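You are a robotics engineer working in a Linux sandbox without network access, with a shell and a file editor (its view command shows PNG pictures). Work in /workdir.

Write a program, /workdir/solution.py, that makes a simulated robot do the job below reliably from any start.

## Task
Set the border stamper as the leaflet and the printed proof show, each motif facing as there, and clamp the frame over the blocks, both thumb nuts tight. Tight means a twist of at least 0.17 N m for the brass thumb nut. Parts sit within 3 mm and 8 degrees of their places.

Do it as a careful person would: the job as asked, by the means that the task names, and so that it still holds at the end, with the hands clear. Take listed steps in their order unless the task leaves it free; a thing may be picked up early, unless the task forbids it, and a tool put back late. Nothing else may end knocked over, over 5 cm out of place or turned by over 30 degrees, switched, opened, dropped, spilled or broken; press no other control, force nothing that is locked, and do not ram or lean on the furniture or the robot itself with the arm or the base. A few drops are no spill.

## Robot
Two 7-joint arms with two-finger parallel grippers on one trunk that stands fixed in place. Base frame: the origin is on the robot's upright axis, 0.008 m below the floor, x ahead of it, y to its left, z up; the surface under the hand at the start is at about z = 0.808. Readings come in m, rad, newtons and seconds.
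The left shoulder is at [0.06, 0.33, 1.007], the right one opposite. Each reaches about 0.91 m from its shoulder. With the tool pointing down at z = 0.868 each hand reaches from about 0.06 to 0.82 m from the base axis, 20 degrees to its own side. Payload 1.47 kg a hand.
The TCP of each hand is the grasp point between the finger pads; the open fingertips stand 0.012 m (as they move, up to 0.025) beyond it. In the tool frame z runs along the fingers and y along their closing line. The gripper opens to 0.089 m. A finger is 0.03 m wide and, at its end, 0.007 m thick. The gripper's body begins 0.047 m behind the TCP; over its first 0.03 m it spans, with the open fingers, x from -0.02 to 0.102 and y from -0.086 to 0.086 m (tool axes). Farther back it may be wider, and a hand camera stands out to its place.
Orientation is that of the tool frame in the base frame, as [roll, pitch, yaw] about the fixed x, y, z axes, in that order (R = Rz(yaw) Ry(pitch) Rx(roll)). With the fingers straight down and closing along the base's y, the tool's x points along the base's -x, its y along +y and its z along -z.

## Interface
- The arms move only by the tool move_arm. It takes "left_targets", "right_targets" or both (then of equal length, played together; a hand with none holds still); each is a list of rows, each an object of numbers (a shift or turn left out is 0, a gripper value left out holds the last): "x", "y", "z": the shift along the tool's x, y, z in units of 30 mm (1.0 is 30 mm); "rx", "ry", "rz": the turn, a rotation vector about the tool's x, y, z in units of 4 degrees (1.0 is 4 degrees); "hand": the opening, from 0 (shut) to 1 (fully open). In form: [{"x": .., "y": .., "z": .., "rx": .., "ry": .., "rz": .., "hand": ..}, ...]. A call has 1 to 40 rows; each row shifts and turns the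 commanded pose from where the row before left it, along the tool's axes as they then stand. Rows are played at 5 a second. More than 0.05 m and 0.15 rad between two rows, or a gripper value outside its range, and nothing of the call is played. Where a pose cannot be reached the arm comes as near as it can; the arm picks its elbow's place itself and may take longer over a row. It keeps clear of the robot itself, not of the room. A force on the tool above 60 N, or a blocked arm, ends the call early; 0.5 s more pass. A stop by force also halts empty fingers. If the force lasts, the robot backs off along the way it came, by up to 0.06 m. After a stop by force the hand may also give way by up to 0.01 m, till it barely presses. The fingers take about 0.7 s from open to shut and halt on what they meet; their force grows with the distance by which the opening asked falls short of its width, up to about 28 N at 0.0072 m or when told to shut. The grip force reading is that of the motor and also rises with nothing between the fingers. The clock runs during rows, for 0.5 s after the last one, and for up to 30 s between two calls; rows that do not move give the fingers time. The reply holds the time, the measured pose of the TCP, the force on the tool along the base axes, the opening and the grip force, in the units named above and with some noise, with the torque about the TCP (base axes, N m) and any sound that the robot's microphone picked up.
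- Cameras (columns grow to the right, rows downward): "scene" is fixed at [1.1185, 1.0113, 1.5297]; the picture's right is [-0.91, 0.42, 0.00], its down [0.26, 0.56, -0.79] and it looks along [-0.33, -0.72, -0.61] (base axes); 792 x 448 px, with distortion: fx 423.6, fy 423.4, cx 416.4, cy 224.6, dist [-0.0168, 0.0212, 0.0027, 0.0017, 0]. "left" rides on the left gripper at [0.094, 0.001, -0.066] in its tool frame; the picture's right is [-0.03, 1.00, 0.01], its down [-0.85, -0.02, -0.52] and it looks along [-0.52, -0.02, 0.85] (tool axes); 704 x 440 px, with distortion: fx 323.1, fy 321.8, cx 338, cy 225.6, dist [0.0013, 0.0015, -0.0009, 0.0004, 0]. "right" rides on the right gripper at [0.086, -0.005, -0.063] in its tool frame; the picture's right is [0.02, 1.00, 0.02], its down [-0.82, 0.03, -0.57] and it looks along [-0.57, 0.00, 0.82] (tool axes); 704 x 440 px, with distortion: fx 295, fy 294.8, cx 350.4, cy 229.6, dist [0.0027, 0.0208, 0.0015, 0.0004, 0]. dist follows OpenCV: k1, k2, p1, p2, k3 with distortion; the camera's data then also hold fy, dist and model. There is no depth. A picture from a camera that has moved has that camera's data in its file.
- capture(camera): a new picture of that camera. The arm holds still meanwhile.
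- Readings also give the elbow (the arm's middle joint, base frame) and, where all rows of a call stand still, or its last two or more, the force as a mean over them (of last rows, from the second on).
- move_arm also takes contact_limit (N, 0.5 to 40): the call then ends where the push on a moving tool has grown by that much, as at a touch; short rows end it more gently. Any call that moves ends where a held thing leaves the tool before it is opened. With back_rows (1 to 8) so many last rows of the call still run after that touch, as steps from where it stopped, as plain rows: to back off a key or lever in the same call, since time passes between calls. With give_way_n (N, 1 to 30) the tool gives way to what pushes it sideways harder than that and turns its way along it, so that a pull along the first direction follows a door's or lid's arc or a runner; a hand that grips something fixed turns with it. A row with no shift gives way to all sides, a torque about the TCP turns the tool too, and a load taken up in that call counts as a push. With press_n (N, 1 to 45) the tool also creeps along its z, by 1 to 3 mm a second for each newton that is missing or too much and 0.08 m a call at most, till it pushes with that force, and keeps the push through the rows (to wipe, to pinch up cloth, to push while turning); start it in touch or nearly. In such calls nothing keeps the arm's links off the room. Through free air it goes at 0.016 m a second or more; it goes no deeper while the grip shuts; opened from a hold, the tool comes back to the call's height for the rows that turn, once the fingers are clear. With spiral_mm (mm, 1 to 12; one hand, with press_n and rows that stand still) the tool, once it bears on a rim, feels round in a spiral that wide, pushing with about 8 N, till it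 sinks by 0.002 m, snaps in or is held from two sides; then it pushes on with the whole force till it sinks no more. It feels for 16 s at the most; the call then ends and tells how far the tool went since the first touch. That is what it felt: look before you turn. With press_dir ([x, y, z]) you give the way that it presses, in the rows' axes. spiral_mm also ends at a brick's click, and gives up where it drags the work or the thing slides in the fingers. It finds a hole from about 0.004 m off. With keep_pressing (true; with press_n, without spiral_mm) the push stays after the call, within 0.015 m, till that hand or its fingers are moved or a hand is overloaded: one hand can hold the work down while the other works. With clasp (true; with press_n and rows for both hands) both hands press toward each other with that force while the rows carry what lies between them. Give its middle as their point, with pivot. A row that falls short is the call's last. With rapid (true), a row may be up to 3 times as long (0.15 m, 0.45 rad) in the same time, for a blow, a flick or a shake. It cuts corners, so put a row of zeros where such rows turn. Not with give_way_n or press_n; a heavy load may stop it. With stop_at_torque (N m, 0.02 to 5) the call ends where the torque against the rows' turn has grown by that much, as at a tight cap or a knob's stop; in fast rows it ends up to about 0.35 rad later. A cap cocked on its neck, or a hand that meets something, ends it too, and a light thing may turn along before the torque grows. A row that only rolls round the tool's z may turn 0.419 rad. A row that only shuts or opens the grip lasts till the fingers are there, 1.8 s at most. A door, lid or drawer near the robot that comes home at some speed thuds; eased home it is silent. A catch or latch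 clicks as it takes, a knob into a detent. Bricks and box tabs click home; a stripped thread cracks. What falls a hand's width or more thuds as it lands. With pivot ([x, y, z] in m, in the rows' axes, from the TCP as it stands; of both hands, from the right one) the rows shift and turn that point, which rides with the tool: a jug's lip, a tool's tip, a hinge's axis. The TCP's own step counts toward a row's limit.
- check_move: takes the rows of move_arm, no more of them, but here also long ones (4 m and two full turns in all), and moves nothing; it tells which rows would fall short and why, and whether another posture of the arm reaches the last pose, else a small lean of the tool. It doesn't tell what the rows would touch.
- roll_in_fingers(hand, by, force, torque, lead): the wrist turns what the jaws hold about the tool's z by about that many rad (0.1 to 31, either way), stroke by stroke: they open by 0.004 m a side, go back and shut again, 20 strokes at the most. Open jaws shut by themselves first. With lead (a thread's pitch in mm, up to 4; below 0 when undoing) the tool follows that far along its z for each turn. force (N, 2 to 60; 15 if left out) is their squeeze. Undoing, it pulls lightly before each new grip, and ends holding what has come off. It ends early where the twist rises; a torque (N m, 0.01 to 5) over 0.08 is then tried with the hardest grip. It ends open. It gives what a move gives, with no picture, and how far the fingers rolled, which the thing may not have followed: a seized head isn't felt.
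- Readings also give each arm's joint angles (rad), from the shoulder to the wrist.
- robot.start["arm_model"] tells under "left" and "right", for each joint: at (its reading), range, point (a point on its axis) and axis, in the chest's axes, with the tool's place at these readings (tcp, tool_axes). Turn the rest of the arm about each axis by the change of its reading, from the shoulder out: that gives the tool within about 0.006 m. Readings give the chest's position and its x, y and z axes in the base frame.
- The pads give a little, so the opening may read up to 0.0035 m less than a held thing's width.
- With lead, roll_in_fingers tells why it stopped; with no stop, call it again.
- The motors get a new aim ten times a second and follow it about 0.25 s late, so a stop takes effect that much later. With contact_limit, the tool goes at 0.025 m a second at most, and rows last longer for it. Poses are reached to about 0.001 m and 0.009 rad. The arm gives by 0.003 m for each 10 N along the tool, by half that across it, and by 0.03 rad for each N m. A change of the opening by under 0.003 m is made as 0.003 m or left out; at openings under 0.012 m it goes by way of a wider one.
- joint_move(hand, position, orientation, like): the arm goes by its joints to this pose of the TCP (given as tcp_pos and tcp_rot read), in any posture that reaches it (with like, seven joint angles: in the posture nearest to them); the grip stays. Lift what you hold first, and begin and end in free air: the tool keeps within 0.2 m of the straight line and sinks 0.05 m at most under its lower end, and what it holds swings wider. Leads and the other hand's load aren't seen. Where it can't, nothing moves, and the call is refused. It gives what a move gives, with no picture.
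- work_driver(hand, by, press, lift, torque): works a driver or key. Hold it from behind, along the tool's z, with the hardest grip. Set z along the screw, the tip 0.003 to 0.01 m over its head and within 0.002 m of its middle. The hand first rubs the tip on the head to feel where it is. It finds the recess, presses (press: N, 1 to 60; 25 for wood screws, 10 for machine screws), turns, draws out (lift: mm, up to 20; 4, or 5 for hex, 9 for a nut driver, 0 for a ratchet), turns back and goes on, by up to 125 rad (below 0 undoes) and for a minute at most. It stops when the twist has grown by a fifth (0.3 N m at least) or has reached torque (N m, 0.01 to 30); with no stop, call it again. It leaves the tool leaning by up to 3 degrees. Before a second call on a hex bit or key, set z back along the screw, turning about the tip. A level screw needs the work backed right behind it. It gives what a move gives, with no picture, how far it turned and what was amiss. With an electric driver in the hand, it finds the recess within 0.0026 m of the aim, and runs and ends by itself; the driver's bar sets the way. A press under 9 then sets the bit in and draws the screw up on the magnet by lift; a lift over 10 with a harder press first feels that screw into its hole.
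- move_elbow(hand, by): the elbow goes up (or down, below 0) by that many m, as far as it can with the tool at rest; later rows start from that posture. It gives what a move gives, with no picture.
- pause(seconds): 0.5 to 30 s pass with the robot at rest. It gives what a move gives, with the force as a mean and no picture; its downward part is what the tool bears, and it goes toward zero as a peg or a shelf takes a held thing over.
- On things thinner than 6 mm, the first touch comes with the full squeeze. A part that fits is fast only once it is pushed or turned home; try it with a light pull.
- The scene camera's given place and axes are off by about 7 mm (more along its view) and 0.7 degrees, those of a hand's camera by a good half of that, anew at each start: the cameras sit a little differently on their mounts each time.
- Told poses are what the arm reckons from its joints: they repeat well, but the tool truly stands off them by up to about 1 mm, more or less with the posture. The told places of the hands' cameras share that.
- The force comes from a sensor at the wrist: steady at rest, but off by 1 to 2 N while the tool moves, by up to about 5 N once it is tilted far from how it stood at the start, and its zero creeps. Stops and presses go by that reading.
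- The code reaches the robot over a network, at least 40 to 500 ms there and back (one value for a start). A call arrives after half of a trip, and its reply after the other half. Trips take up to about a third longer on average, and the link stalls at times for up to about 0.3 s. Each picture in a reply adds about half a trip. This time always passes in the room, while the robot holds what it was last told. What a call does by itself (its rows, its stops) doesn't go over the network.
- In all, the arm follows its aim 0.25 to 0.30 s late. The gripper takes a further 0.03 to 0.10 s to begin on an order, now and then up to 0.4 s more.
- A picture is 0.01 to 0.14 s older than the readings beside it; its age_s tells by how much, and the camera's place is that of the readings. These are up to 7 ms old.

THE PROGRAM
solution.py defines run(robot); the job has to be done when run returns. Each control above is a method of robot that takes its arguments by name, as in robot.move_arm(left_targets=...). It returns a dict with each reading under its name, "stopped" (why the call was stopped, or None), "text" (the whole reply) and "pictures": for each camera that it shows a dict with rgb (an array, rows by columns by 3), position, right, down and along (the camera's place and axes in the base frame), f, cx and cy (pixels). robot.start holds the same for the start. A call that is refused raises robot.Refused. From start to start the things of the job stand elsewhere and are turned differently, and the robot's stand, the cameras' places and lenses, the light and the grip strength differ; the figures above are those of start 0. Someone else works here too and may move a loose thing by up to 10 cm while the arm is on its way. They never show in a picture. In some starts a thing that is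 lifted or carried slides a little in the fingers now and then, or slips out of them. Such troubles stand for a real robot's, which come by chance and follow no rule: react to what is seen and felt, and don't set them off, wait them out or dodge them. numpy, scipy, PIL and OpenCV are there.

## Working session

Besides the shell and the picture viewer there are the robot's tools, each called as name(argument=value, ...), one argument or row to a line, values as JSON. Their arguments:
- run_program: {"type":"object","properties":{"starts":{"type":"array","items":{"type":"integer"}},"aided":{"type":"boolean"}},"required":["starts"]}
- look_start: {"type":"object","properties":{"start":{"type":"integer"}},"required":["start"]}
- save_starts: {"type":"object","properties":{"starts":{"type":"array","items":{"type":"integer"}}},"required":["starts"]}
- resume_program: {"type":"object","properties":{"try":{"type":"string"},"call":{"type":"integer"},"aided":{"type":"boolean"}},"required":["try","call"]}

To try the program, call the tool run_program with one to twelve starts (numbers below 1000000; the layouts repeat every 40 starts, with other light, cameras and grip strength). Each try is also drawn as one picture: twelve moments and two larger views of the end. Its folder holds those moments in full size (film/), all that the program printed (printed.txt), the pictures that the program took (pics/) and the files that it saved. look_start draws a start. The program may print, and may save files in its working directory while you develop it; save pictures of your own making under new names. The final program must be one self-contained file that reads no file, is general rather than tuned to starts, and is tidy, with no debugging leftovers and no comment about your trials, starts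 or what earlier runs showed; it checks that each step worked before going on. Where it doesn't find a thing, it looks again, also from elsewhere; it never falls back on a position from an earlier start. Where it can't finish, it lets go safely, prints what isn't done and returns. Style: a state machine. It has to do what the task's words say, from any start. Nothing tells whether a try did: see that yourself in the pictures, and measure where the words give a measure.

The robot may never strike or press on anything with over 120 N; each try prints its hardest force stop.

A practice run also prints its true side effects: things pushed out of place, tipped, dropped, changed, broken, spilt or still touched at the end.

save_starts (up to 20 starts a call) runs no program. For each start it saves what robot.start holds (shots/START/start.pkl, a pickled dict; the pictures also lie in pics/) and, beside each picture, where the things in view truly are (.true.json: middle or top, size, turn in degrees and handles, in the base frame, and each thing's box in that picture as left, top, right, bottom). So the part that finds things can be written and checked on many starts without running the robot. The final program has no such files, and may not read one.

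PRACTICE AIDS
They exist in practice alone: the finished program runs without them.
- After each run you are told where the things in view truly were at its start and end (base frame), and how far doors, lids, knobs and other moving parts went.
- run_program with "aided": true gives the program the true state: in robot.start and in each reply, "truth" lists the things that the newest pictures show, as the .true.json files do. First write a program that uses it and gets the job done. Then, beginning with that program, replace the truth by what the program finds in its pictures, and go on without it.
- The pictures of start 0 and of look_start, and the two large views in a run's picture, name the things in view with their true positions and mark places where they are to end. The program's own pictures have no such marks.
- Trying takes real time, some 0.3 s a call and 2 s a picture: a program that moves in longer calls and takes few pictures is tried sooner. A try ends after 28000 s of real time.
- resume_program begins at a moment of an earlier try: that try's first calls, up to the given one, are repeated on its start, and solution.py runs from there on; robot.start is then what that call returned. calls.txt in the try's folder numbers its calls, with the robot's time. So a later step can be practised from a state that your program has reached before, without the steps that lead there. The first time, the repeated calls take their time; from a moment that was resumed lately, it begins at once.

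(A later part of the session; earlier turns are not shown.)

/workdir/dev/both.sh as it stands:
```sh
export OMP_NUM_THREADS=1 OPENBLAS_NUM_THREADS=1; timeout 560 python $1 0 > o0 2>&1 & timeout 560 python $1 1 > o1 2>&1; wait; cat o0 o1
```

```bash
cd /workdir && cat src/30_view.py src/40_find.py
```

```text
# ---------------------------------------------------------------- pictures, and fitting shapes to them

def blur(image, sigma):
    return cv2.GaussianBlur(image, (0, 0), sigma)


class View:
    """A picture, freed of distortion, with the pose of its camera and the fingers that stand in it."""

    def __init__(self, picture, camera, fingers=()):
        self.camera, self.fingers = camera, list(fingers)
        self.focal, self.centre = np.array([picture["f"], picture["fy"]]), np.array([picture["cx"], picture["cy"]])
        lens = np.r_[np.c_[np.diag(self.focal), self.centre], [Z]]
        size = picture["rgb"].shape[1::-1]
        source = cv2.initUndistortRectifyMap(lens, np.array(picture["dist"]), None, lens, size, cv2.CV_32FC2)[0]
        self.image = cv2.remap(np.float32(picture["rgb"]) / 255, source, None, cv2.INTER_CUBIC,
                               borderMode=cv2.BORDER_REPLICATE).clip(0, 1)
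        self.framed = np.float32(((source > 3) & (source < np.subtract(size, 4))).all(-1))
        self.free = self.framed.copy()
        for box in self.fingers:
            outline = cv2.convexHull(np.int32(self.project(box.corners())))
            cv2.fillConvexPoly(self.free, outline, 0)
            cv2.polylines(self.free, [outline], True, 0, 7)
        self.field = edge_field(self.image)
        self._blurred = {0: self.field}

    def project(self, points):
        local = apply(inv(self.camera), points)
        return local[..., :2] / np.maximum(local[..., 2:], 0.005) * self.focal + self.centre

    def ground(self, pixels, z):
        """The points at height z that the pixels show."""
        rays = raised((np.atleast_2d(pixels) - self.centre) / self.focal, 1) @ self.camera[:3, :3].T
        return place_of(self.camera) + rays * (z - self.camera[2, 3]) / np.minimum(rays[:, 2:], -1e-3)

    @staticmethod
    def sample(layer, pixels):
        spots = np.float32(pixels).clip(-9, 9999).reshape(len(np.atleast_2d(pixels)), -1, 2)
        return cv2.remap(layer, spots, None, cv2.INTER_LINEAR).reshape(pixels.shape[:-1] + layer.shape[2:])

    def shows(self, points, hiders=()):
        """Which points are in the picture and behind neither the fingers nor the other boxes."""
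        seen = self.sample(self.framed, self.project(points)) > 0.9
        for box in self.fingers + list(hiders):
            seen &= ~box.hides(points, place_of(self.camera))
        return seen

    def edges(self, shape, poses):
        """Pixels and normals of a shape's edge samples, and which of them the shape leaves in sight."""
        local = inv(self.camera) @ poses
        points, ways = apply(local, shape.points), shape.ways @ np.swapaxes(local[..., :3, :3], -1, -2)
        flat = points[..., :2] / np.maximum(points[..., 2:], 0.005)
        normals = unit(ways[..., :2] - flat * ways[..., 2:])[..., ::-1] * (1, -1)
        return flat * self.focal + self.centre, normals, shape.shown(-points @ local[..., :3, :3])

    def agreement(self, pixels, normals, sigma=0):
        """From 1 where the picture has an edge with that normal to -1 where it has one across it."""
        if sigma not in self._blurred:
            self._blurred[sigma] = blur(self.field, sigma)
        return dot(self.sample(self._blurred[sigma], pixels), doubled(normals))


def doubled(normals):
    """Directions by twice their angle, so that opposite ones are the same."""
    x, y = normals[..., 0], normals[..., 1]
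    return np.stack([x * x - y * y, 2 * x * y], -1)


def channels(image):
    """Brightness and two colour differences, which are weighted up."""
    return image @ np.float32([[0.33, 0.33, 0.33], [1, -1, 0], [0.5, 0.5, -1]]).T


def edge_field(image):
    """The doubled normal of the edge at each pixel, as long as the edge stands out from those around."""
    down, across = np.gradient(blur(channels(np.sqrt(image + 0.03)), 0.7), axis=(0, 1))
    strength = (across ** 2 + down ** 2).sum(-1)
    around = 0.5 * strength + blur(strength, 2.0) + 0.006 ** 2
    return doubled(np.stack([across, down], -1)).sum(2) / around[..., None]


def score(shape, poses, views, sigma=0, hiders=()):
    """How well the pictures bear out the shape's edges, at one pose or at each of a stack of nearby ones."""
    total, count = 0.0, 1e-6
    points = apply(poses.reshape(-1, 4, 4)[0], shape.points)
    for view in views:
        pixels, normals, seen = view.edges(shape, poses)
        seen = seen & view.shows(points, hiders)
        total = total + (view.agreement(pixels, normals, sigma) * seen).sum(-1)
        count = count + seen.sum(-1)
    return total / np.sqrt(count)


def likeness(shape, pose, views, hiders=()):
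    """Correlation of the shape's edges with all edges within its outline; 0 if too little of it shows."""
    sums, share = np.full(3, 1e-9), 0.0
    for view in views:
        pixels, normals, seen = view.edges(shape, pose)
        shown = view.shows(apply(pose, shape.points), hiders)
        if (seen & shown).sum() < 0.1 * seen.sum():
            continue
        inside, outline = np.zeros(view.free.shape, np.uint8), cv2.convexHull(np.int32(pixels[seen & shown] + 0.5))
        cv2.polylines(cv2.fillConvexPoly(inside, outline, 1), [outline], True, 1, 3)
        rows, columns = np.nonzero(inside)
        spots = np.c_[columns, rows]
        nearest = np.flatnonzero(seen)[cKDTree(pixels[seen]).query(spots)[1]]
        drawn = doubled(normals[nearest]) * np.exp(-dot(spots - pixels[nearest], normals[nearest]) ** 2 / 4)[:, None]
        drawn, found = drawn[shown[nearest]], view.field[rows, columns][shown[nearest]]
        sums += (drawn * found).sum(), (drawn ** 2).sum(), (found ** 2).sum()
        share += (seen & shown).sum() / seen.sum()
    return sums[0] / np.sqrt(sums[1] * max(sums[2], 0.5 * sums[1])) * min(share / 0.2, 1)


def nudged(poses, steps, middle):
    """Poses shifted along their own axes and turned about a point of theirs, by six numbers each."""
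    steps = np.atleast_2d(steps)
    moves = np.tile(np.eye(4), (len(steps), 1, 1))
    moves[:, :3, :3] = Rotation.from_rotvec(steps[:, 3:]).as_matrix()
    moves[:, :3, 3] = steps[:, :3] + middle - moves[:, :3, :3] @ middle
    return poses @ moves


def search(shape, seeds, views, spread, hiders=(), sigmas=(3, 2, 2, 1.4, 1, 1, 0, 0)):
    """The best pose near the seeds, by keeping the best of ever finer random steps."""
    chance = np.random.default_rng(0)
    poses = np.array(seeds).reshape(-1, 4, 4)
    for level, sigma in enumerate(sigmas):
        parents = poses[np.arange(max(300, 2 * len(poses))) % len(poses)]
        steps = chance.normal(size=(len(parents), 6)) * spread * 0.68 ** level
        poses = np.r_[poses, nudged(parents, steps, shape.middle)]
        poses = poses[np.argsort(-score(shape, poses, views, sigma, hiders))[:40 // (level + 1)]]
    return poses[0]


def edge_offsets(view, pixels, normals, reach):
    """How far along its normal the nearest clear edge lies from each pixel, and how clear it is."""
    steps = np.arange(-reach - 1, reach + 1.1, 0.5)
    spots = pixels[:, None] + steps[:, None] * normals[:, None]
    along = normals[:, None, ::-1] * (1, -1)
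    profile = channels(sum(view.sample(view.image, spots + side * along) for side in (-1, 0, 1)) / 3)
    slope = np.linalg.norm(ndimage.gaussian_filter1d(profile, 1.0, axis=1, order=1, mode="nearest"), axis=-1)
    before, here, after = slope[:, :-2], slope[:, 1:-1], slope[:, 2:]
    merit = np.sqrt(here) * (here >= np.maximum(before, after)) * np.exp(-(steps[1:-1] / reach) ** 2)
    best = np.arange(len(pixels)), merit.argmax(1)
    fine = (after - before)[best] / np.maximum((2 * here - before - after)[best], 1e-9) / 4
    offsets = steps[1:-1][best[1]] + fine.clip(-0.5, 0.5)
    clear = view.agreement(pixels + offsets[:, None] * normals, normals).clip(0, 1)
    return offsets, clear ** 2 * (merit[best] > 0)


def refine(shape, expected, views, spread, hiders=()):
    """Draws the shape's edges onto those in the pictures; spread tells how far it may be off the expected pose."""
    pose, trust = expected, 1 / np.maximum(spread, 1e-6) ** 2
    for reach in (3, 2.5, 2, 1.5, 1.5, 1.5):
        off = shift(*-shape.middle) @ inv(expected) @ pose @ shift(*shape.middle)
        matrix, pull = np.diag(trust), -trust * np.r_[place_of(off), turn_of(off)]
        probes = apply(nudged(pose, np.eye(6) * 1e-5, shape.middle), shape.points)
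        for view in views:
            pixels, normals, seen = view.edges(shape, pose)
            seen &= view.shows(probes[0], hiders)
            if seen.any():
                offsets, weights = edge_offsets(view, pixels[seen], normals[seen], reach)
                slopes = dot(view.project(probes[:, seen]) - pixels[seen], normals[seen]) / 1e-5
                weighted = slopes * weights / (1 + (2 * offsets / reach) ** 2)
                matrix, pull = matrix + weighted @ slopes.T, pull + weighted @ offsets
        pose = nudged(pose, np.linalg.solve(matrix, pull), shape.middle)[0]
    return pose


def leeway(across=0.0, up=0.0, tilt=0.0, spin=0.0):
    """How far a pose may be off, in millimetres and degrees."""
    return np.array([across * MM, across * MM, up * MM, tilt * DEG, tilt * DEG, spin * DEG])


# ---------------------------------------------------------------- finding the things

class Plan:
    """A level rectangle round a pose, cut into cells, on which the pictures are laid out as seen from above."""

    def __init__(self, pose, length, width, cell):
        self.pose, self.cell = pose, cell
        self.xs, self.ys = (np.arange(-size / 2, size / 2, cell) for size in (length, width))
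        self.points = apply(pose, np.stack(np.meshgrid(self.xs, self.ys, [0.0]), -1)[:, :, 0])

    def of(self, view):
        pixels = view.project(self.points)
        return view.sample(view.image, pixels), cv2.erode(view.sample(view.free, pixels), np.ones((5, 5)))

    def mean(self, views, measure=lambda image: image):
        """A measure of the laid-out pictures, averaged over those that show each cell."""
        total, count = 0.0, 1e-6
        for view in views:
            image, seen = self.of(view)
            total, count = total + np.atleast_3d(measure(image)) * seen[..., None], count + seen[..., None]
        return np.float32(total / count).squeeze()

    def cells(self, points):
        return (apply(inv(self.pose), points)[..., :2] - (self.xs[0], self.ys[0])) / self.cell


def hue_of(image):
    """Hue in degrees, from -60 on, saturation and brightness."""
    hue, saturation, value = np.moveaxis(cv2.cvtColor(np.float32(image).reshape(-1, 1, 3), cv2.COLOR_RGB2HSV)
                                         .reshape(image.shape), -1, 0)
    return (hue + 60) % 360 - 60, saturation, value


def correlate(field, stencil):
    return sum(cv2.filter2D(field[..., k], -1, stencil[..., k], borderType=cv2.BORDER_CONSTANT) for k in (0, 1))


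def ring(radius, width):
    """The edge field of a blurred circle, measured in cells."""
    reach = int(radius + 2.3 * width)
    offsets = np.stack(np.meshgrid(*[np.arange(-reach, reach + 1.0)] * 2), -1)
    weights = np.exp(-((np.linalg.norm(offsets, axis=-1) - radius) / width) ** 2)
    return doubled(unit(offsets)) * weights[..., None] / weights.sum()


def roundness(image):
    """How much each cell of a millimetre plan is ringed by edges, as the middle of a part is."""
    return correlate(edge_field(image), ring(13, 4))


def oddness(image):
    """How far each cell's colour differs from what lies round it in every direction, on a millimetre plan."""
    tint = blur(channels(image)[..., 1:] / np.sqrt(image.max(-1, keepdims=True) + 0.05), 2.5)
    least = np.full(image.shape[:2], 0.2 ** 2, np.float32)
    for way in circle(1, count=16):
        changes = [tint - np.roll(tint, np.int32(way * reach), (0, 1)) for reach in (22, 31, 40)]
        least = np.minimum(least, np.max([change[..., 0] ** 2 + change[..., 1] ** 2 for change in changes], 0))
    return blur(np.sqrt(least), 5)


def peaks(values, apart, least):
    """Rows and columns of the local maxima, the highest first."""
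    found = np.argwhere((values == ndimage.maximum_filter(values, apart)) & (values > least))
    return [tuple(cell) for cell in found[np.argsort(-values[tuple(found.T)])]]


def kinds_by_colour(colours):
    """The kinds of part that have these colours; the wood round them is itself reddish or yellowish."""
    hue, saturation, _ = hue_of(colours.reshape(-1, 3))
    for kind in ("leaf", "flower"):
        if np.mean((saturation > 0.15) & (hue > HUES[kind][0]) & (hue < HUES[kind][1])) > 0.25:
            return [kind]
    hue = np.median(hue[saturation >= np.median(saturation)])
    return ["heart"] * int(hue < 28) + ["diamond", "nut"] * int(hue > 20)


def quarter_turns(pose):
    return [pose @ turn(Z * k * np.pi / 2) for k in range(4)]


def best(things):
    return max(things, key=lambda thing: thing.fit)


def fitted(shape, pose, views, spread, hiders=()):
    pose = refine(shape, pose, views, spread, hiders)
    return Thing(shape.kind, pose, likeness(shape, pose, views, hiders))


def locate(shape, seeds, views, spread, hiders=()):
    """The thing of that shape that fits best near the seeds."""
    pose = search(shape, seeds, views, spread, hiders)
    poses = quarter_turns(pose) if shape.kind in MOTIFS else [pose]
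    return best(fitted(shape, pose, views, spread, hiders) for pose in poses)


def standing_parts(spot, kinds, views, level, hiders):
    """The best fit of each kind standing at a spot, on a surface at that level or a board's height off it."""
    seeds = [flat_pose((*spot[:2], level + z), yaw) for z, yaw in grid((-BOARD_TOP, 0, BOARD_TOP), np.arange(24) * 15 * DEG)]
    for kind in kinds:
        part = locate(SHAPES[kind], seeds, views, leeway(4, 2, 2, 6), hiders)
        yield fitted(part.shape, part.pose, views, leeway(3, 3, 10, 10), hiders)


def lying_parts(spot, kinds, views, hiders):
    """The best fits of each kind leaning, lying and upside down at a spot."""
    for kind, tilts in itertools.product(kinds, ((15, 30), (42, 56), (80, 100), (135, 180))):
        seeds = [shift(*spot) @ turn(Z * way) @ turn(Y * tilt) @ turn(Z * spin) @ shift(*-SHAPES[kind].middle)
                 for tilt, way, spin in grid(tilts, np.arange(0, 360, 20), (0, 120, 240)) * DEG]
        yield locate(SHAPES[kind], seeds, views, leeway(3, 3, 10, 10), hiders)


def credible(part, views, level, hiders):
    """Whether a part fits the views, is in sight, and lies neither in the air nor inside something."""
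    buried = np.any([box.distance(part.points) < -2 * MM for box in hiders], 0)
    height = part.points[:, 2].min() - level(part.points).min()
    return (part.fit > LEAST_FIT and -6 * MM < height < 50 * MM and buried.mean() < 0.1
            and any(view.shows(part.middle[None], hiders)[0] for view in views))


def views_of(spot, views):
    """Up to three views that show all of a part at the spot; none unless they see it from different sides."""
    chosen = []
    for view in sorted(views, key=lambda view: np.linalg.norm(view.project(spot) - view.centre)):
        apart = all(unit(place_of(view.camera) - spot) @ unit(place_of(other.camera) - spot) < 0.97 for other in chosen)
        if apart and view.shows(spot + raised(circle(14 * MM, count=6), 0)).all():
            chosen.append(view)
    return chosen[:3] if len(chosen) > 1 else []


def find_parts(views, centre, size, level, hiders):
    """The blocks and nuts in a square of the table round a pose; level tells the height of the surface at a spot."""
    plan = Plan(centre @ shift(z=18 * MM), size + 0.08, size + 0.08, MM)
    odd = plan.mean(views, oddness)
    parts = []
    for cell in peaks(blur(plan.mean(views, roundness).clip(0, None), 2) + odd, 21, 0.1):
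        spot = plan.points[cell]
        showing = odd[cell] > 0.045 and abs(apply(inv(centre), spot)).max() < size / 2 and views_of(spot, views)
        if not showing or any(np.linalg.norm(spot - part.middle) < 22 * MM for part in parts):
            continue
        patch = spot + raised(grid(*[np.arange(-9, 10) * MM] * 2), 0)
        kinds = kinds_by_colour(np.array([view.sample(view.image, view.project(patch)) for view in showing]))
        sound = functools.partial(credible, views=showing, level=level, hiders=hiders)
        found = list(filter(sound, standing_parts(spot, kinds, showing, level(spot), hiders)))
        if odd[cell] > 0.06 and not any(part.fit > GOOD_FIT and tilt_of(part.pose) < UPRIGHT for part in found):
            found += filter(sound, lying_parts(spot, kinds, showing, hiders))
        if found and all(np.linalg.norm(best(found).middle - other.middle) > 18 * MM for other in parts):
            parts.append(grounded(best(found), showing, level, hiders))
    return parts


def grounded(part, views, level, hiders):
    """A part that stands upright, fitted again as standing on the surface under it."""
    floor = level(part.middle)
    if tilt_of(part.pose) > UPRIGHT or abs(part.pose[2, 3] - floor) > 4.5 * MM:
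        return part
    sight = np.mean([unit(place_of(view.camera) - part.middle) for view in views], 0)
    pose = shift(*sight * (floor - part.pose[2, 3]) / sight[2]) @ levelled(part.pose)
    return Thing(part.kind, refine(part.shape, pose, views, leeway(3, 0, 0, 5), hiders), part.fit)


def find_cup(views, centre):
    """The foot of the glass cup near a pose on the table, told by its rim; None if there is none."""
    plan = Plan(centre @ shift(z=CUP_TOP), 0.36, 0.44, 1.5 * MM)
    rims = correlate(plan.mean(views, edge_field), ring(34.5 * MM / plan.cell, 1.6))
    return next((plan.points[cell] - CUP_TOP * Z for cell in peaks(rims, 41, 0.3)), None)


def find_long(shape, views, centre, length, width, spread):
    """The bed or the frame, with its top in a rectangle round a pose and turned from it by up to a right angle."""
    plan = Plan(centre, length, width, 2 * MM)
    on_top = (abs((shape.points - shape.middle) @ Z) < 0.1 * MM) & shape.shown(Z - shape.points)
    field = blur(plan.mean(views[:1], edge_field), 1.0)
    yaws, responses = np.arange(-90, 90, 2) * DEG, []
    for yaw in yaws:
        stencil = np.zeros((185, 185, 2), np.float32)
        columns, rows, _ = np.rint(apply(turn(Z * yaw), shape.points[on_top]) / plan.cell + 92).astype(int).T
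        np.add.at(stencil, (rows, columns), -doubled(apply(turn(Z * yaw), shape.ways[on_top])))
        responses.append(correlate(field, stencil))
    turns = yaws[np.argmax(responses, 0)] + yaw_of(centre)
    return best([locate(shape, flat_pose(plan.points[cell] - shape.middle, turns[cell]), views, spread)
                 for cell in peaks(np.max(responses, 0), 9, 0)[:4]] or [Thing(shape.kind, centre, 0)])


def find_board(views, guess, least, most):
    """A light board near a pose on the table, between two sizes: its box, and how clear its outline is."""
    plan = Plan(guess @ shift(z=BOARD_TOP), most[0] + 0.25, most[1] + 0.25, MM)
    light = plan.mean(views, lambda image: np.log(image[..., 2] + 0.1))
    along = np.linspace(-0.47, 0.47, 16)
    rim = np.concatenate([(0.5 + 1j * along) * 1j ** side for side in range(4)])
    outward = np.repeat(1j ** np.arange(4), len(along))
    chance, trials = np.random.default_rng(0), np.r_[0, 0, 0, np.add(least, most) / 2][None]
    for level in range(10):
        steps = chance.normal(size=(2000, 5)) * (0.04, 0.04, 0.12, 0.02, 0.02) * 0.62 ** level
        trials = np.resize(trials, steps.shape) + steps
        trials[:, 3:] = trials[:, 3:].clip(least, most)
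        x, y, yaw, length, width = trials.T[..., None]
        reach = max(10 * MM * 0.75 ** level, 2 * MM)
        inner, outer = (x + 1j * y + np.exp(1j * yaw) * (rim.real * length + 1j * rim.imag * width + outward * off)
                        for off in (-reach, reach))
        inner, outer = (View.sample(light, np.dstack([spot.real - plan.xs[0], spot.imag - plan.ys[0]]) / MM)
                        for spot in (inner, outer))
        contrast = (np.tanh((inner - outer) / 0.4) * (inner * outer != 0)).mean(1)
        trials = trials[np.argsort(-contrast)[:30 // (level + 1)]]
    x, y, yaw, length, width = trials[0]
    return Box.slab(length, width, 0, BOARD_TOP).at(guess @ flat_pose((x, y, 0), yaw)), contrast.max()


def read_proof(views, proof):
    """The printed row, from its left end: each motif's kind, and by how many quarter turns it is turned."""
    plan = Plan(proof.pose @ shift(z=BOARD_TOP), PROOF_LENGTH, PROOF_WIDTH + 20 * MM, 0.5 * MM)
    image = plan.mean(views)
    image = (image / np.percentile(image, 80, axis=(0, 1))).clip(0, 1)
    ink, found = np.float32(np.ptp(image, axis=-1)), []
    for (kind, outline), quarters, size in itertools.product(MOTIFS.items(), range(4), (1.2, 1.3, 1.4)):
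        corners = apply(turn(Z * quarters * np.pi / 2), raised(outline, 0))[:, :2] * size / plan.cell + 30
        stencil = cv2.fillPoly(np.zeros((61, 61), np.float32), [np.int32(corners * 16)], 1, shift=4)
        match = cv2.matchTemplate(ink, blur(stencil, 1.5), cv2.TM_CCOEFF_NORMED)
        for row, column in peaks(match, 31, 0.82):
            hue, saturation, _ = hue_of(image[row:row + 61, column:column + 61][stencil > 0].mean(0))
            if saturation > 0.1 and HUES[kind][0] < hue < HUES[kind][1]:
                found.append((match[row, column], plan.xs[column + 30], kind, quarters))
    row = []
    for _, x, kind, quarters in sorted(found, reverse=True):
        if all(abs(x - other[0]) > 18 * MM for other in row):
            row.append((x, kind, quarters))
    return [(kind, quarters) for _, kind, quarters in sorted(row)]
```

```bash
cd /workdir && cat dev/hook.py dev/build.py dev/lg dev/ed.py; cat dev/t.py; cd dev && timeout 500 bash both.sh t.py
```

```text
# ======== practice log
import pickle, time, traceback
np.set_printoptions(precision=1, suppress=True, linewidth=200)
_KIND = {'green leaf block':'leaf','blue flower block':'flower','yellow diamond block':'diamond','red heart block':'heart','brass thumb nut':'nut','stamper bed':'bed','clamp frame':'frame','proof board':'proof','block board':'board'}
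_H = {'bed': .035, 'frame': .008, 'nut': .0145}
class _Spy:
    def __init__(s, r): s.r = r; s.start = r.start; s.Refused = r.Refused; s.n = 0; s.truth = []; s.t = 0; s.pics = 0
    def __getattr__(s, k):
        def f(**a):
            s.n += 1
            o = getattr(s.r, k)(**a)
            s.t = o.get('time', s.t)
            if 'left_joint angles' in o:
                with open('joints.txt', 'a') as f: _print(s.n, *[x for h in ('left', 'right') for x in list(o[h + '_joint angles']) + list(o[h + '_tcp_pos'])], file=f)
            if k == 'capture': s.truth = o.get('truth') or []; s.pics += 1
            if k == 'roll_in_fingers': _log('  roll', o['stopped'], o.get('fingers rolled'), 'z', o[a['hand'] + '_tcp_pos'][2], o['text'][-200:].replace(chr(10), '|') if o['stopped'] else '')
            elif 'press_n' in a: _log('  press', str(o['stopped'])[30:80], [o[h + '_tcp_pos'][2] for h in ('left', 'right')])
            elif o.get('stopped') and 'contact_limit' not in a: _log('  STOP', o['stopped'])
            return o
        return f
_print = print
def _log(*a):
    with open('log.txt', 'a') as f: _print(f'[{_S.n} p{_S.pics} {_S.t:.0f}s]', *a, file=f)
def print(*a): _log('!!', *a); _print(f'[{_S.n}]', str(a[0])[:110])
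def _show(P): return f"({P[0,3]*1e3:.1f} {P[1,3]*1e3:.1f} {P[2,3]*1e3:.1f} y{yaw_of(P)/DEG:.1f} t{tilt_of(P)/DEG:.1f})"
def _err(kind, pose):
    c = apply(pose, Z * _H.get(kind, .023) / 2)
    T = [t for t in _S.truth if _KIND.get(t['name']) == kind]
    if not T: return ''
    t = min(T, key=lambda t: np.linalg.norm(t['centre'] - c)); m = 360 / SYMMETRY.get(kind, 2)
    return f"err{(c - t['centre']) * 1e3} y{(yaw_of(pose) / DEG - t['yaw'] + m / 2) % m - m / 2:.1f} t{t['tilt']}"
def _wrap(cls, name, after):
    f = getattr(cls, name)
    def g(self, *a, **k):
        r = f(self, *a, **k); after(self, r, *a, **k); return r
    setattr(cls, name, g)
def _rel(w, P): return _show(inv(w.bench.home) @ P)
_wrap(Worker, 'confirm', lambda w, r, t, v: _log('  confirm', w.hand.name, t.kind, _rel(w, t.pose), f'{t.fit:.2f}', _err(t.kind, t.pose)))
_wrap(Worker, 'measure_bed', lambda w, r, *a: _log('  bed', r, _rel(w, w.bench.bed.pose), f'{w.bench.bed.fit:.2f}', _err('bed', w.bench.bed.pose)))
_wrap(Worker, 'measure_load', lambda w, r, v: _log('  load', _show(w.hand.load.pose), _err(w.hand.load.kind, w.hand.pose @ w.hand.load.pose)))
for _m in ('press_in', 'slip_on'): _wrap(Worker, _m, lambda w, r, seated, *a: _log('  FIT', r, w.hand.name, w.hand.load.kind, 'tool off', place_of(inv(seated) @ w.hand.pose) * 1e3, 'lean', round(180 - tilt_of(w.hand.pose) / DEG), 'head', round(yaw_of(inv(w.bench.bed.pose) @ w.hand.pose) / DEG)))
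_wrap(Hand, 'untwist', lambda h, r: _log('  UNTWIST', h.name, h.read('joint angles')))
Job.MOST_SETBACKS = 4
_wrap(Worker, 'close_on', lambda w, r, t, g: _log('  held', t.kind, f'{w.hand.opening*1e3:.1f}', _show(w.hand.load.pose)))
_wrap(Worker, 'put_down', lambda w, r, p: _log('  put', _rel(w, p)))
_wrap(Worker, 'note_parts', lambda w, r, *a: _log('  parts', *[f'{p.kind}{_rel(w, p.pose)}{p.fit:.2f}' for p in w.bench.loose]))
_wrap(Hand, 'feel', lambda h, r, *a, **k: _log('    feel', r, (place_of(h.pose) - place_of(a[-1])) * 1e3, f'{yaw_of(inv(a[-1]) @ h.pose) / DEG:.2f}', h.read('contact_force')))
_wrap(Planner, 'work_place', lambda p, r: _log('  place', r is not None and _rel(p, r), 'board', _rel(p, p.bench.board.pose), 'cup', p.bench.cup is not None and apply(inv(p.bench.home), p.bench.cup) * 1e3))
_move = Hand.move
def _moved(h, *goals, **k):
    try: _move(h, *goals, **k)
    except Setback:
        _log('  SHORT', h.name, _show(h.pose), 'goal', _show(goals[-1]), 'n', len(goals), 'joints', h.read('joint angles').tolist(), 'elbow', h.read('elbow') * 1e3, [l for l in h.reading['text'].split(chr(10)) if not l.startswith(('left_', 'right_', 'chest', 'time'))]); raise
Hand.move = _moved
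_sits = sits
def sits(part, seat):
    r = _sits(part, seat); _log('  sits', r, part.kind, _show(inv(seat) @ part.pose), f'{part.fit:.2f}', _err(part.kind, part.pose)); return r
_LOOKS = []
def _looked(h, v):
    _LOOKS.append(dict(n=_S.n, hand=h.name, pose=h.pose, mount=h.mount, opening=h.opening, truth=_S.truth, load=h.load and (h.load.kind, h.load.pose.copy())))
    pickle.dump(_LOOKS, open('looks.pkl', 'wb'))
_wrap(Hand, 'look', _looked)
def _plain(o):
    if isinstance(o, (Thing, Box, Bench)): return ('@' + type(o).__name__, {k: _plain(v) for k, v in vars(o).items()})
    if isinstance(o, list): return [_plain(v) for v in o]
    if type(o) is dict: return {k: _plain(v) for k, v in o.items()}
    return o
def _rich(o):
    if isinstance(o, tuple) and len(o) == 2 and isinstance(o[0], str) and o[0][0] == '@':
        x = object.__new__(globals()[o[0][1:]]); vars(x).update(_rich(o[1])); return x
    if isinstance(o, list): return [_rich(v) for v in o]
    if type(o) is dict: return {k: _rich(v) for k, v in o.items()}
    return o
_step = Job.step; _SNAP = {}
def _logged(j, state):
    _log(state.name, f'cpu {time.process_time():.0f}')
    if j.bench:
        _SNAP[_S.n] = pickle.dumps(_plain(dict(state=state.name, bench=j.bench, active=j.hands.index(j.worker.hand), mounts=[h.mount for h in j.hands], loads=[h.load for h in j.hands],
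            job={k: v for k, v in vars(j).items() if k not in ('find_bed', 'robot', 'hands', 'bench', 'worker', 'planner', 'interrupted', 'setbacks')})))
        pickle.dump(_SNAP, open('snap.pkl', 'wb'))
    if state.name == globals().get('_UNTIL'): return State.END
    return _step(j, state)
Job.step = _logged
def run(robot):
    global _S
    _S = _Spy(robot)
    if '_START' in globals():
        _S.start = dict(_S.pause(seconds=0.5), **_START)
    else:
        _st = dict(arm_model=robot.start['arm_model'], pictures={h: {k: np.array(v).tolist() for k, v in p.items() if k != 'rgb'} for h, p in robot.start['pictures'].items()})
        globals()['_START'] = _st
    pickle.dump(globals()['_START'], open('start.pkl', 'wb'))
    j = Job(_S)
    try:
        if '_RESUME' in globals():
            d = _rich(pickle.loads(_RESUME)); vars(j).update(d['job']); j.bench = d['bench']; j.worker = Worker(j.hands, j.bench); j.planner = j.worker.planner
            j.worker.hand = j.hands[d['active']]
            for h, m, l in zip(j.hands, d['mounts'], d['loads']): h.mount, h.load, h.finger_pictures = m, l, h.finger_pictures * 4
            j.find_bed = lambda: State[d['state']]
            if '_experiment' in globals(): return _experiment(j)
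        j.run()
    except Exception as e: _log(traceback.format_exc()); _print('CRASH', repr(e)[:150], [f.name for f in traceback.extract_tb(e.__traceback__)][-4:])
    _log('end', f'cpu {time.process_time():.0f}')
"""build.py [final] | [until=STATE] [resume=DIR:CALL] [extra=FILE]"""
import glob,sys,pickle
s=''.join(open(f).read() for f in sorted(glob.glob('/workdir/src/*.py')))
A=dict(a.split('=') for a in sys.argv[1:] if '=' in a)
if 'final' not in sys.argv:
    s+=open('/workdir/dev/hook.py').read()
    if 'until' in A: s+=f"_UNTIL={A['until']!r}\n"
    if 'resume' in A:
        d,n=A['resume'].split(':');s+=f"_RESUME={pickle.load(open(f'/workdir/runs/{d}/snap.pkl','rb'))[int(n)]!r}\n"
        s+=f"_START={pickle.load(open(f'/workdir/runs/{d}/start.pkl','rb'))!r}\n"
    if 'extra' in A: s+=open('/workdir/dev/'+A['extra']).read()
compile(s,'solution.py','exec');open('/workdir/solution.py','w').write(s);print(len(s.splitlines()),'lines')
#!/bin/bash
# lg RUN FROM TO [width]
awk -F'[][ ]' -v a=$2 -v b=$3 '$2>=a && $2<=b' /workdir/runs/$1/log.txt | sed -E 's/ [0-9]+s\] +/] /; s/ +/ /g' | cut -c1-${4:-130}
import glob
def F(n): return glob.glob(f'/workdir/src/{n}*')[0] if str(n).isdigit() else n
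def sub(n, a, b, c=1):
    f=F(n);s=open(f).read()
    assert s.count(a)>=1 and (c==0 or s.count(a)==c), (f, a, s.count(a))
    open(f,'w').write(s.replace(a,b))
def span(n, a, b, new):
    """replace from start of a up to start of b (b None: end)"""
    f=F(n);s=open(f).read();assert s.count(a)==1,(a,s.count(a))
    i=s.index(a);j=len(s) if b is None else s.index(b,i+1)
    open(f,'w').write(s[:i]+new+s[j:])
from lib import *
rng=np.random.default_rng(1)
for s in (0,1,3)[int(sys.argv[1])::2]:
    R=Run(f'019_start{s}');out=[]
    ns=[n for n in range(2,len(R.looks)) if R.looks[n-1]['load'] and not R.looks[n-2]['load']]
    for n in ns:
        b=R.bench(n);L=R.looks[n-1];v=[R.view(n)];b.loose=[];b.frame=None
        for t in b.mounted.values(): t.pose[2,3]-=.5*MM
        pl=Planner(b,[]);b.bed.pose=pl.resting_bed(b.bed.pose)
        hid=placed(Thing(*L['load']).boxes,L['pose'])
        ref=locate(b.stamper,b.bed.pose,v,leeway(1,0,0,.25),hid);r=[]
        for k in range(3):
            p=ref.pose@flat_pose((*rng.uniform(-5,5,2)*MM,0),rng.uniform(-1.2,1.2)*DEG)
            t=locate(b.stamper,p,v,leeway(2.5,0,0,.7),hid);q=apply(inv(ref.pose),place_of(L['pose']))
            r.append(f"{np.linalg.norm(apply(t.pose,q)-apply(ref.pose,q))*1e3:.1f}"+(f"({t.fit:.2f})" if abs(t.fit-ref.fit)>.03 else ''))
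        out.append(f"{ref.fit:.2f}: "+' '.join(r))
    print(s,show(inv(b.home)@b.bed.pose),' | '.join(out))
0 (307.5 -55.0 6.0 yaw -18.9 tilt 0.0) 0.63: 0.0 0.0 0.0 | 0.63: 0.0 0.0 0.0 | 0.66: 0.0 0.0 0.0 | 0.67: 0.0 0.0 0.0 | 0.68: 0.0 0.0 0.0 | 0.72: 0.0 0.0 0.0 | 0.74: 0.0 0.0 0.0 | 0.74: 0.0 0.0 0.0 | 0.78: 0.0 0.0 0.0 | 0.70: 0.0 0.0 0.0 | 0.68: 0.0 0.0 0.0 | 0.72: 0.0 0.0 0.0 | 0.69: 0.0 0.0 0.0
3 (299.9 -59.9 6.8 yaw -20.4 tilt 0.4) 0.69: 0.0 0.0 0.0 | 0.56: 0.0 0.0 0.0 | 0.62: 0.0 0.0 0.0 | 0.63: 0.0 0.0 0.0 | 0.64: 0.0 0.0 0.0 | 0.68: 0.0 0.0 0.0 | 0.68: 0.0 0.0 0.0 | 0.72: 0.0 0.0 0.0 | 0.68: 0.0 0.0 0.0
1 (330.4 -8.8 6.0 yaw -3.6 tilt 0.0) 0.64: 0.0 0.0 0.0 | 0.53: 0.0 0.0 0.0 | 0.51: 0.0 0.0 0.0 | 0.63: 0.0 1.7(0.58) 1.7(0.58) | 0.60: 0.0 0.0 0.0 | 0.58: 0.0 0.0 0.0 | 0.65: 0.0 0.0 0.0 | 0.52: 0.0 0.0 0.0 | 0.68: 0.0 0.0 0.0 | 0.68: 0.0 0.0 0.0
```

```bash
cd /workdir && python dev/build.py && ls runs | tail -5
```

```text
2096 lines
021_start3
022_start2
023_start2
024_start1
025_start2
```

View /workdir/start0/pics/000_scene.png

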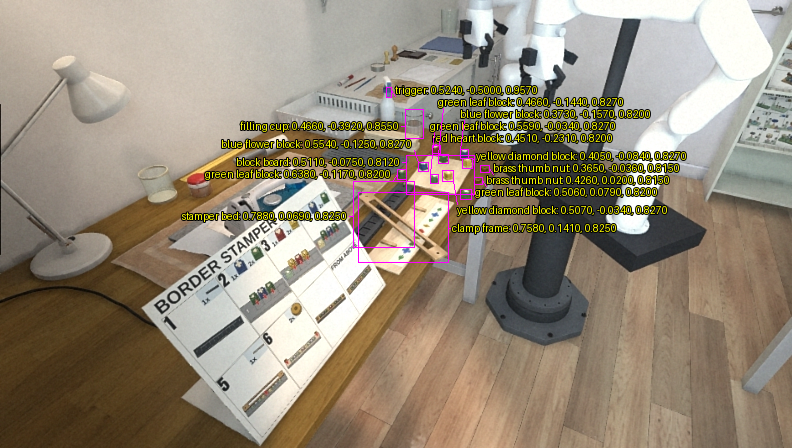

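run_program(
  starts=[1,2,3,4],
  aided=true,
)

```text
start 1: the program ran to its end; ended at 1258 s after 554 calls; force stops 0; side effects: none; picture: runs/026_start1/film.png
truly, at the start (base frame, m): stamper bed middle [0.746, 0.228, 0.811], turned -131.0 degrees; green leaf block middle [0.515, -0.031, 0.813], turned -74.0 degrees; blue flower block middle [0.621, -0.007, 0.805], turned -115.0 degrees; green leaf block middle [0.442, -0.066, 0.813], turned 91.0 degrees; yellow diamond block middle [0.466, -0.204, 0.805], turned -124.0 degrees; red heart block middle [0.538, -0.121, 0.805], turned 164.0 degrees; yellow diamond block middle [0.572, -0.077, 0.805], turned -27.0 degrees; green leaf block middle [0.303, -0.121, 0.805], turned 88.0 degrees; blue flower block middle [0.549, 0.097, 0.81], turned 55.0 degrees; green leaf block middle [0.556, 0.031, 0.813], turned -104.0 degrees; clamp frame middle [0.653, 0.284, 0.814], turned -130.0 degrees; brass thumb nut middle [0.325, -0.016, 0.806], turned -126.0 degrees; brass thumb nut middle [0.372, -0.063, 0.809], turned 57.0 degrees; block board middle [0.472, -0.007, 0.797], turned -128.0 degrees; filling cup middle [0.526, -0.365, 0.841], turned -1.0 degrees; wooden clapper middle [0.606, -0.287, 0.816], turned -32.0 degrees
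truly, at the end (base frame, m): stamper bed middle [0.514, -0.018, 0.817], turned -134.0 degrees; green leaf block middle [0.472, -0.061, 0.821], turned 46.0 degrees; blue flower block middle [0.451, -0.082, 0.821], turned -45.0 degrees; green leaf block middle [0.556, 0.024, 0.821], turned -134.0 degrees; yellow diamond block middle [0.493, -0.04, 0.821], turned -134.0 degrees; red heart block middle [0.514, -0.018, 0.821], turned -135.0 degrees; yellow diamond block middle [0.535, 0.003, 0.821], turned -136.0 degrees; green leaf block middle [0.598, 0.067, 0.821], turned 46.0 degrees; blue flower block middle [0.577, 0.046, 0.821], turned 46.0 degrees; green leaf block middle [0.429, -0.104, 0.821], turned -135.0 degrees; clamp frame middle [0.514, -0.018, 0.819], turned -135.0 degrees; brass thumb nut middle [0.325, -0.016, 0.806], turned -126.0 degrees; brass thumb nut middle [0.624, 0.095, 0.831], turned -127.0 degrees
truly, parts that move: trigger turns from 0 (shut) to 17 (open) degrees: -0 at the start, -0 to -0 on the way, -0 at the end; filler flap turns from 0 (shut) to 125 (open) degrees: 0 at the start, 0 to 0 on the way, 0 at the end; spray button slides from 0 (shut) to 5 (open) mm: -0 at the start, -0 to -0 on the way, -0 at the end; heat dial turns from 0 (shut) to 270 (open) degrees: 0 at the start, 0 to 0 on the way, 0 at the end
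[426] PUT_NUT: there is no way to take the nut
[456] PUT_NUT: there is no way to take the nut
[488] PUT_NUT: the nut is not where it was
[520] PUT_NUT: there is no way to take the nut
[550] PUT_NUT: there is no way to take the nut
[554] Not done: 1 of the nuts are not tight; the stamper is not back in its place.

start 2: the program ran to its end; ended at 1307 s after 605 calls; force stops 0; side effects: none; picture: runs/026_start2/film.png
truly, at the start (base frame, m): stamper bed middle [0.715, 0.251, 0.812], turned -90.0 degrees; green leaf block middle [0.723, 0.03, 0.815], turned -137.0 degrees; blue flower block middle [0.621, -0.18, 0.815], turned -94.0 degrees; green leaf block middle [0.658, -0.109, 0.815], turned 34.0 degrees; yellow diamond block middle [0.584, -0.227, 0.806], turned 102.0 degrees; red heart block middle [0.6, -0.113, 0.815], turned 68.0 degrees; yellow diamond block middle [0.732, -0.065, 0.815], turned 67.0 degrees; green leaf block middle [0.64, -0.238, 0.806], turned 87.0 degrees; blue flower block middle [0.682, -0.054, 0.815], turned 144.0 degrees; green leaf block middle [0.727, -0.225, 0.806], turned 169.0 degrees; clamp frame middle [0.614, 0.213, 0.81], turned -155.0 degrees; brass thumb nut middle [0.794, -0.147, 0.802], turned 17.0 degrees; brass thumb nut middle [0.604, 0.011, 0.81], turned 96.0 degrees; proof board middle [0.6, 0.232, 0.803], turned -83.0 degrees; block board middle [0.678, -0.082, 0.799], turned -84.0 degrees
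truly, at the end (base frame, m): stamper bed middle [0.678, 0.156, 0.816], turned -79.0 degrees; green leaf block middle [0.656, 0.274, 0.817], turned 101.0 degrees; blue flower block middle [0.662, 0.244, 0.818], turned -169.0 degrees; green leaf block middle [0.667, 0.215, 0.819], turned -79.0 degrees; yellow diamond block middle [0.673, 0.185, 0.82], turned 101.0 degrees; red heart block middle [0.678, 0.156, 0.821], turned -79.0 degrees; yellow diamond block middle [0.684, 0.127, 0.821], turned 101.0 degrees; green leaf block middle [0.701, 0.038, 0.824], turned -79.0 degrees; blue flower block middle [0.696, 0.068, 0.823], turned 11.0 degrees; green leaf block middle [0.69, 0.097, 0.822], turned 101.0 degrees; clamp frame middle [0.619, 0.155, 0.828], turned 80.0 degrees; brass thumb nut middle [0.794, -0.147, 0.802], turned 17.0 degrees; brass thumb nut middle [0.597, 0.019, 0.81], turned 109.0 degrees
truly, parts that move: spray button slides from 0 (shut) to 5 (open) mm: -0 at the start, -0 to -0 on the way, -0 at the end; steam dial turns from 0 (shut) to 120 (open) degrees: 0 at the start, 0 to 0 on the way, 0 at the end; filler flap turns from 0 (shut) to 125 (open) degrees: 0 at the start, 0 to 0 on the way, 0 at the end; trigger turns from 0 (shut) to 17 (open) degrees: -0 at the start, -0 to -0 on the way, -0 at the end; heat dial turns from 0 (shut) to 270 (open) degrees: 0 at the start, 0 to 0 on the way, 0 at the end
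[245] SET_BLOCK: the diamond is not where it was
[506] PUT_FRAME: the frame did not go into its place
[538] STOW_FRAME: there is no way to take the frame
[559] STOW_FRAME: there is no way to take the frame
[580] STOW_FRAME: there is no way to take the frame
[601] STOW_FRAME: there is no way to take the frame
[605] Not done: the frame is not on; 2 of the nuts are not tight; the stamper is not back in its place.

start 3: the program ran to its end; ended at 1464 s after 580 calls; force stops 0; side effects: none; picture: runs/026_start3/film.png
truly, at the start (base frame, m): stamper bed middle [0.786, 0.034, 0.813], turned -130.0 degrees; green leaf block middle [0.518, -0.343, 0.807], turned -60.0 degrees; blue flower block middle [0.37, -0.283, 0.807], turned 19.0 degrees; green leaf block middle [0.585, -0.271, 0.811], turned 64.0 degrees; yellow diamond block middle [0.502, -0.265, 0.815], turned -127.0 degrees; red heart block middle [0.44, -0.232, 0.815], turned 164.0 degrees; yellow diamond block middle [0.317, -0.247, 0.807], turned -101.0 degrees; green leaf block middle [0.596, -0.142, 0.815], turned -152.0 degrees; blue flower block middle [0.662, -0.175, 0.807], turned -70.0 degrees; green leaf block middle [0.356, -0.152, 0.807], turned -4.0 degrees; clamp frame middle [0.704, 0.097, 0.815], turned -133.0 degrees; brass thumb nut middle [0.492, -0.04, 0.811], turned 64.0 degrees; brass thumb nut middle [0.546, -0.069, 0.811], turned 59.0 degrees; block board middle [0.518, -0.173, 0.799], turned -121.0 degrees; filling cup middle [0.522, -0.485, 0.843], turned 12.0 degrees; trigger middle [0.603, -0.524, 0.945], turned to -0.0 degrees (shut 0.0, open 17.0)
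truly, at the end (base frame, m): stamper bed middle [0.788, 0.029, 0.813], turned -130.0 degrees; green leaf block middle [0.827, 0.076, 0.817], turned -130.0 degrees; blue flower block middle [0.846, 0.098, 0.817], turned -130.0 degrees; green leaf block middle [0.71, -0.062, 0.817], turned -130.0 degrees; yellow diamond block middle [0.807, 0.053, 0.817], turned -130.0 degrees; red heart block middle [0.788, 0.03, 0.817], turned -130.0 degrees; yellow diamond block middle [0.768, 0.007, 0.817], turned 50.0 degrees; green leaf block middle [0.865, 0.121, 0.817], turned 50.0 degrees; blue flower block middle [0.73, -0.039, 0.817], turned 139.0 degrees; green leaf block middle [0.749, -0.016, 0.817], turned 50.0 degrees; clamp frame middle [0.788, 0.031, 0.815], turned -130.0 degrees; brass thumb nut middle [0.686, -0.091, 0.827], turned 127.0 degrees; brass thumb nut middle [0.89, 0.15, 0.827], turned 132.0 degrees; trigger middle [0.603, -0.524, 0.945], turned to -0.0 degrees (shut 0.0, open 17.0); filling cup middle [0.522, -0.485, 0.843], turned 12.0 degrees
truly, parts that move: trigger turns from 0 (shut) to 17 (open) degrees: -0 at the start, -0 to -0 on the way, -0 at the end; filler flap turns from 0 (shut) to 125 (open) degrees: 0 at the start, 0 to 0 on the way, 0 at the end; spray button slides from 0 (shut) to 5 (open) mm: -0 at the start, -0 to -0 on the way, -0 at the end; steam dial turns from 0 (shut) to 120 (open) degrees: 0 at the start, 0 to 0 on the way, 0 at the end
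[249] SET_BLOCK: the diamond is not where it was
[383] PUT_FRAME: not in place: frame
[580] The stamper is set and clamped.

start 4: the program ran to its end; ended at 183 s after 75 calls; force stops 0; side effects: iron was pushed out of place; picture: runs/026_start4/film.png
truly, at the start (base frame, m): stamper bed middle [0.414, 0.577, 0.814], turned -91.0 degrees; green leaf block middle [0.265, 0.34, 0.808], turned 138.0 degrees; blue flower block middle [0.377, 0.228, 0.816], turned 28.0 degrees; green leaf block middle [0.446, 0.227, 0.816], turned -79.0 degrees; yellow diamond block middle [0.403, 0.344, 0.808], turned 168.0 degrees; red heart block middle [0.473, 0.016, 0.808], turned -112.0 degrees; yellow diamond block middle [0.431, 0.169, 0.816], turned 154.0 degrees; green leaf block middle [0.474, 0.138, 0.816], turned -125.0 degrees; blue flower block middle [0.383, 0.159, 0.816], turned -71.0 degrees; green leaf block middle [0.489, 0.297, 0.808], turned -64.0 degrees; clamp frame middle [0.301, 0.559, 0.813], turned -116.0 degrees; brass thumb nut middle [0.336, 0.169, 0.811], turned 116.0 degrees; brass thumb nut middle [0.315, 0.097, 0.811], turned 76.0 degrees; filling cup middle [0.552, -0.016, 0.844], turned 121.0 degrees; trigger middle [0.701, 0.022, 0.946], turned to -0.0 degrees (shut 0.0, open 17.0); proof board middle [0.303, 0.559, 0.804], turned -88.0 degrees
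truly, at the end (base frame, m): stamper bed middle [0.414, 0.577, 0.814], turned -91.0 degrees; green leaf block middle [0.265, 0.34, 0.808], turned 138.0 degrees; blue flower block middle [0.377, 0.228, 0.816], turned 28.0 degrees; green leaf block middle [0.446, 0.227, 0.816], turned -79.0 degrees; yellow diamond block middle [0.403, 0.344, 0.808], turned 168.0 degrees; red heart block middle [0.473, 0.016, 0.808], turned -112.0 degrees; yellow diamond block middle [0.431, 0.169, 0.816], turned 154.0 degrees; green leaf block middle [0.474, 0.138, 0.816], turned -125.0 degrees; blue flower block middle [0.383, 0.159, 0.816], turned -71.0 degrees; green leaf block middle [0.489, 0.297, 0.808], turned -64.0 degrees; clamp frame middle [0.301, 0.559, 0.813], turned -116.0 degrees; brass thumb nut middle [0.336, 0.169, 0.811], turned 116.0 degrees; brass thumb nut middle [0.315, 0.097, 0.811], turned 76.0 degrees; proof board middle [0.303, 0.559, 0.804], turned -88.0 degrees; spray button middle [0.582, 0.588, 0.939], slid to -0.0 (shut 0.0, open 0.005); steam dial middle [0.584, 0.607, 0.941], turned to 0.0 degrees (shut 0.0, open 120.0)
truly, parts that move: trigger turns from 0 (shut) to 17 (open) degrees: -0 at the start, -0 to -0 on the way, -0 at the end; spray button slides from 0 (shut) to 5 (open) mm: -0 at the start, -0 to -0 on the way, -0 at the end; filler flap turns from 0 (shut) to 125 (open) degrees: 0 at the start, 0 to 0 on the way, 0 at the end; steam dial turns from 0 (shut) to 120 (open) degrees: 0 at the start, 0 to 0 on the way, 0 at the end; heat dial turns from 0 (shut) to 270 (open) degrees: 0 at the start, 0 to 0 on the way, 0 at the end; grey power button slides from 0 (shut) to 2 (open) mm: -0 at the start, -0 to -0 on the way, -0 at the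 end
[12] SURVEY: the left hand did not arrive: out of reach
[14] FIND_BED: the left hand did not arrive: out of reach
[26] SURVEY: the left hand did not arrive: out of reach
[28] FIND_BED: the left hand did not arrive: out of reach
[71] SURVEY: the frame is not in sight
[75] Not done: the proof is not read; 9 blocks are not set; the frame is not on; 2 of the nuts are not tight.
```

```bash
cd /workdir && cut -c1-600 runs/026_start4/log.txt; head -14 runs/026_start4/joints.txt | cut -d' ' -f1-11
```

```text
[0 p0 0s] FIND_BED cpu 0
[5 p1 16s] SURVEY cpu 5
[12 p3 33s]   SHORT left (728.9 693.0 934.7 y36.6 t132.2) goal (725.4 692.2 908.4 y38.3 t131.9) n 3 joints [-0.77, 0.703, 0.291, 1.45, 0.759, 0.421, -0.766] elbow [ 234.1  478.  1197.9] ["left joints allow a turn about the tool's z of: [3.316, -4.014]"]
[12 p3 33s] !! SURVEY: the left hand did not arrive: out of reach
[12 p3 33s] FIND_BED cpu 6
[14 p3 40s]   SHORT left (394.3 344.8 1170.6 y36.4 t176.7) goal (400.0 330.0 1180.0 y36.6 t180.0) n 1 joints [-0.56, -0.45, 0.325, 1.854, 0.199, 1.726, 0.4] elbow [  -0.8  272.  1292. ] ["left joints allow a turn about the tool's z of: [3.665, -3.665]"]
[14 p3 40s] !! FIND_BED: the left hand did not arrive: out of reach
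[14 p3 40s] FIND_BED cpu 6
[19 p4 48s] SURVEY cpu 9
[26 p6 62s]   SHORT left (736.8 660.5 915.3 y14.7 t129.3) goal (733.9 659.7 895.4 y17.0 t127.0) n 3 joints [-1.108, 0.876, 0.778, 1.48, 0.326, 0.394, -0.899] elbow [ 204.   536.3 1166. ] ["left joints allow a turn about the tool's z of: [2.793, -4.363]"]
[26 p6 62s] !! SURVEY: the left hand did not arrive: out of reach
[26 p6 62s] FIND_BED cpu 9
[28 p6 70s]   SHORT left (389.5 335.5 1156.2 y15.1 t177.3) goal (400.0 330.0 1180.0 y14.7 t180.0) n 1 joints [-1.175, -0.723, 0.658, 1.927, 0.475, 1.785, -0.272] elbow [  27.   167.9 1254. ] ["left joints allow a turn about the tool's z of: [3.142, -4.189]"]
[28 p6 70s] !! FIND_BED: the left hand did not arrive: out of reach
[28 p6 70s] FIND_BED cpu 9
[33 p7 78s] SURVEY cpu 12
[38 p8 93s]   UNTWIST left [-0.  -0.2  0.   1.7  0.   1.7  0. ]
[71 p19 163s] !! SURVEY: the frame is not in sight
[71 p19 163s] WITHDRAW cpu 55
[75 p19 183s] !! Not done: the proof is not read; 9 blocks are not set; the frame is not on; 2 of the nuts are not tight.
[75 p19 183s] end cpu 55
1 -0.801 -0.326 0.318 2.044 0.101 1.408 2.625 0.4143 0.4887 1.0742
2 -0.696 -0.461 0.475 1.799 0.206 1.752 2.915 0.3999 0.3298 1.1807
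3 -0.079 -0.332 0.124 2.014 0.012 0.757 0.045 0.5802 0.3008 1.1994
4 -0.08 -0.333 0.126 2.014 0.012 0.757 0.047 0.58 0.3008 1.1994
6 -0.421 0.801 -0.098 1.152 0.398 0.696 -0.709 0.7652 0.6659 0.9426
7 -0.421 0.799 -0.098 1.15 0.396 0.698 -0.709 0.7651 0.666 0.944
9 0.072 0.806 -0.538 1.328 -0.028 0.511 -0.295 0.7824 0.6003 0.9373
10 0.072 0.806 -0.538 1.328 -0.026 0.511 -0.295 0.7824 0.6003 0.9372
12 -0.77 0.703 0.291 1.45 0.759 0.421 -0.766 0.7289 0.693 0.9347
13 -0.761 0.703 0.283 1.45 0.75 0.419 -0.757 0.7293 0.6929 0.9339
14 -0.56 -0.45 0.325 1.854 0.199 1.726 0.4 0.3943 0.3448 1.1706
15 -0.557 -0.447 0.323 1.848 0.197 1.73 0.4 0.3943 0.345 1.1715
16 -0.55 -0.431 0.379 1.798 0.157 1.745 0.456 0.3998 0.3303 1.1814
17 -0.431 -0.363 0.417 2.007 0.188 0.773 -0.073 0.5804 0.2999 1.1991
```

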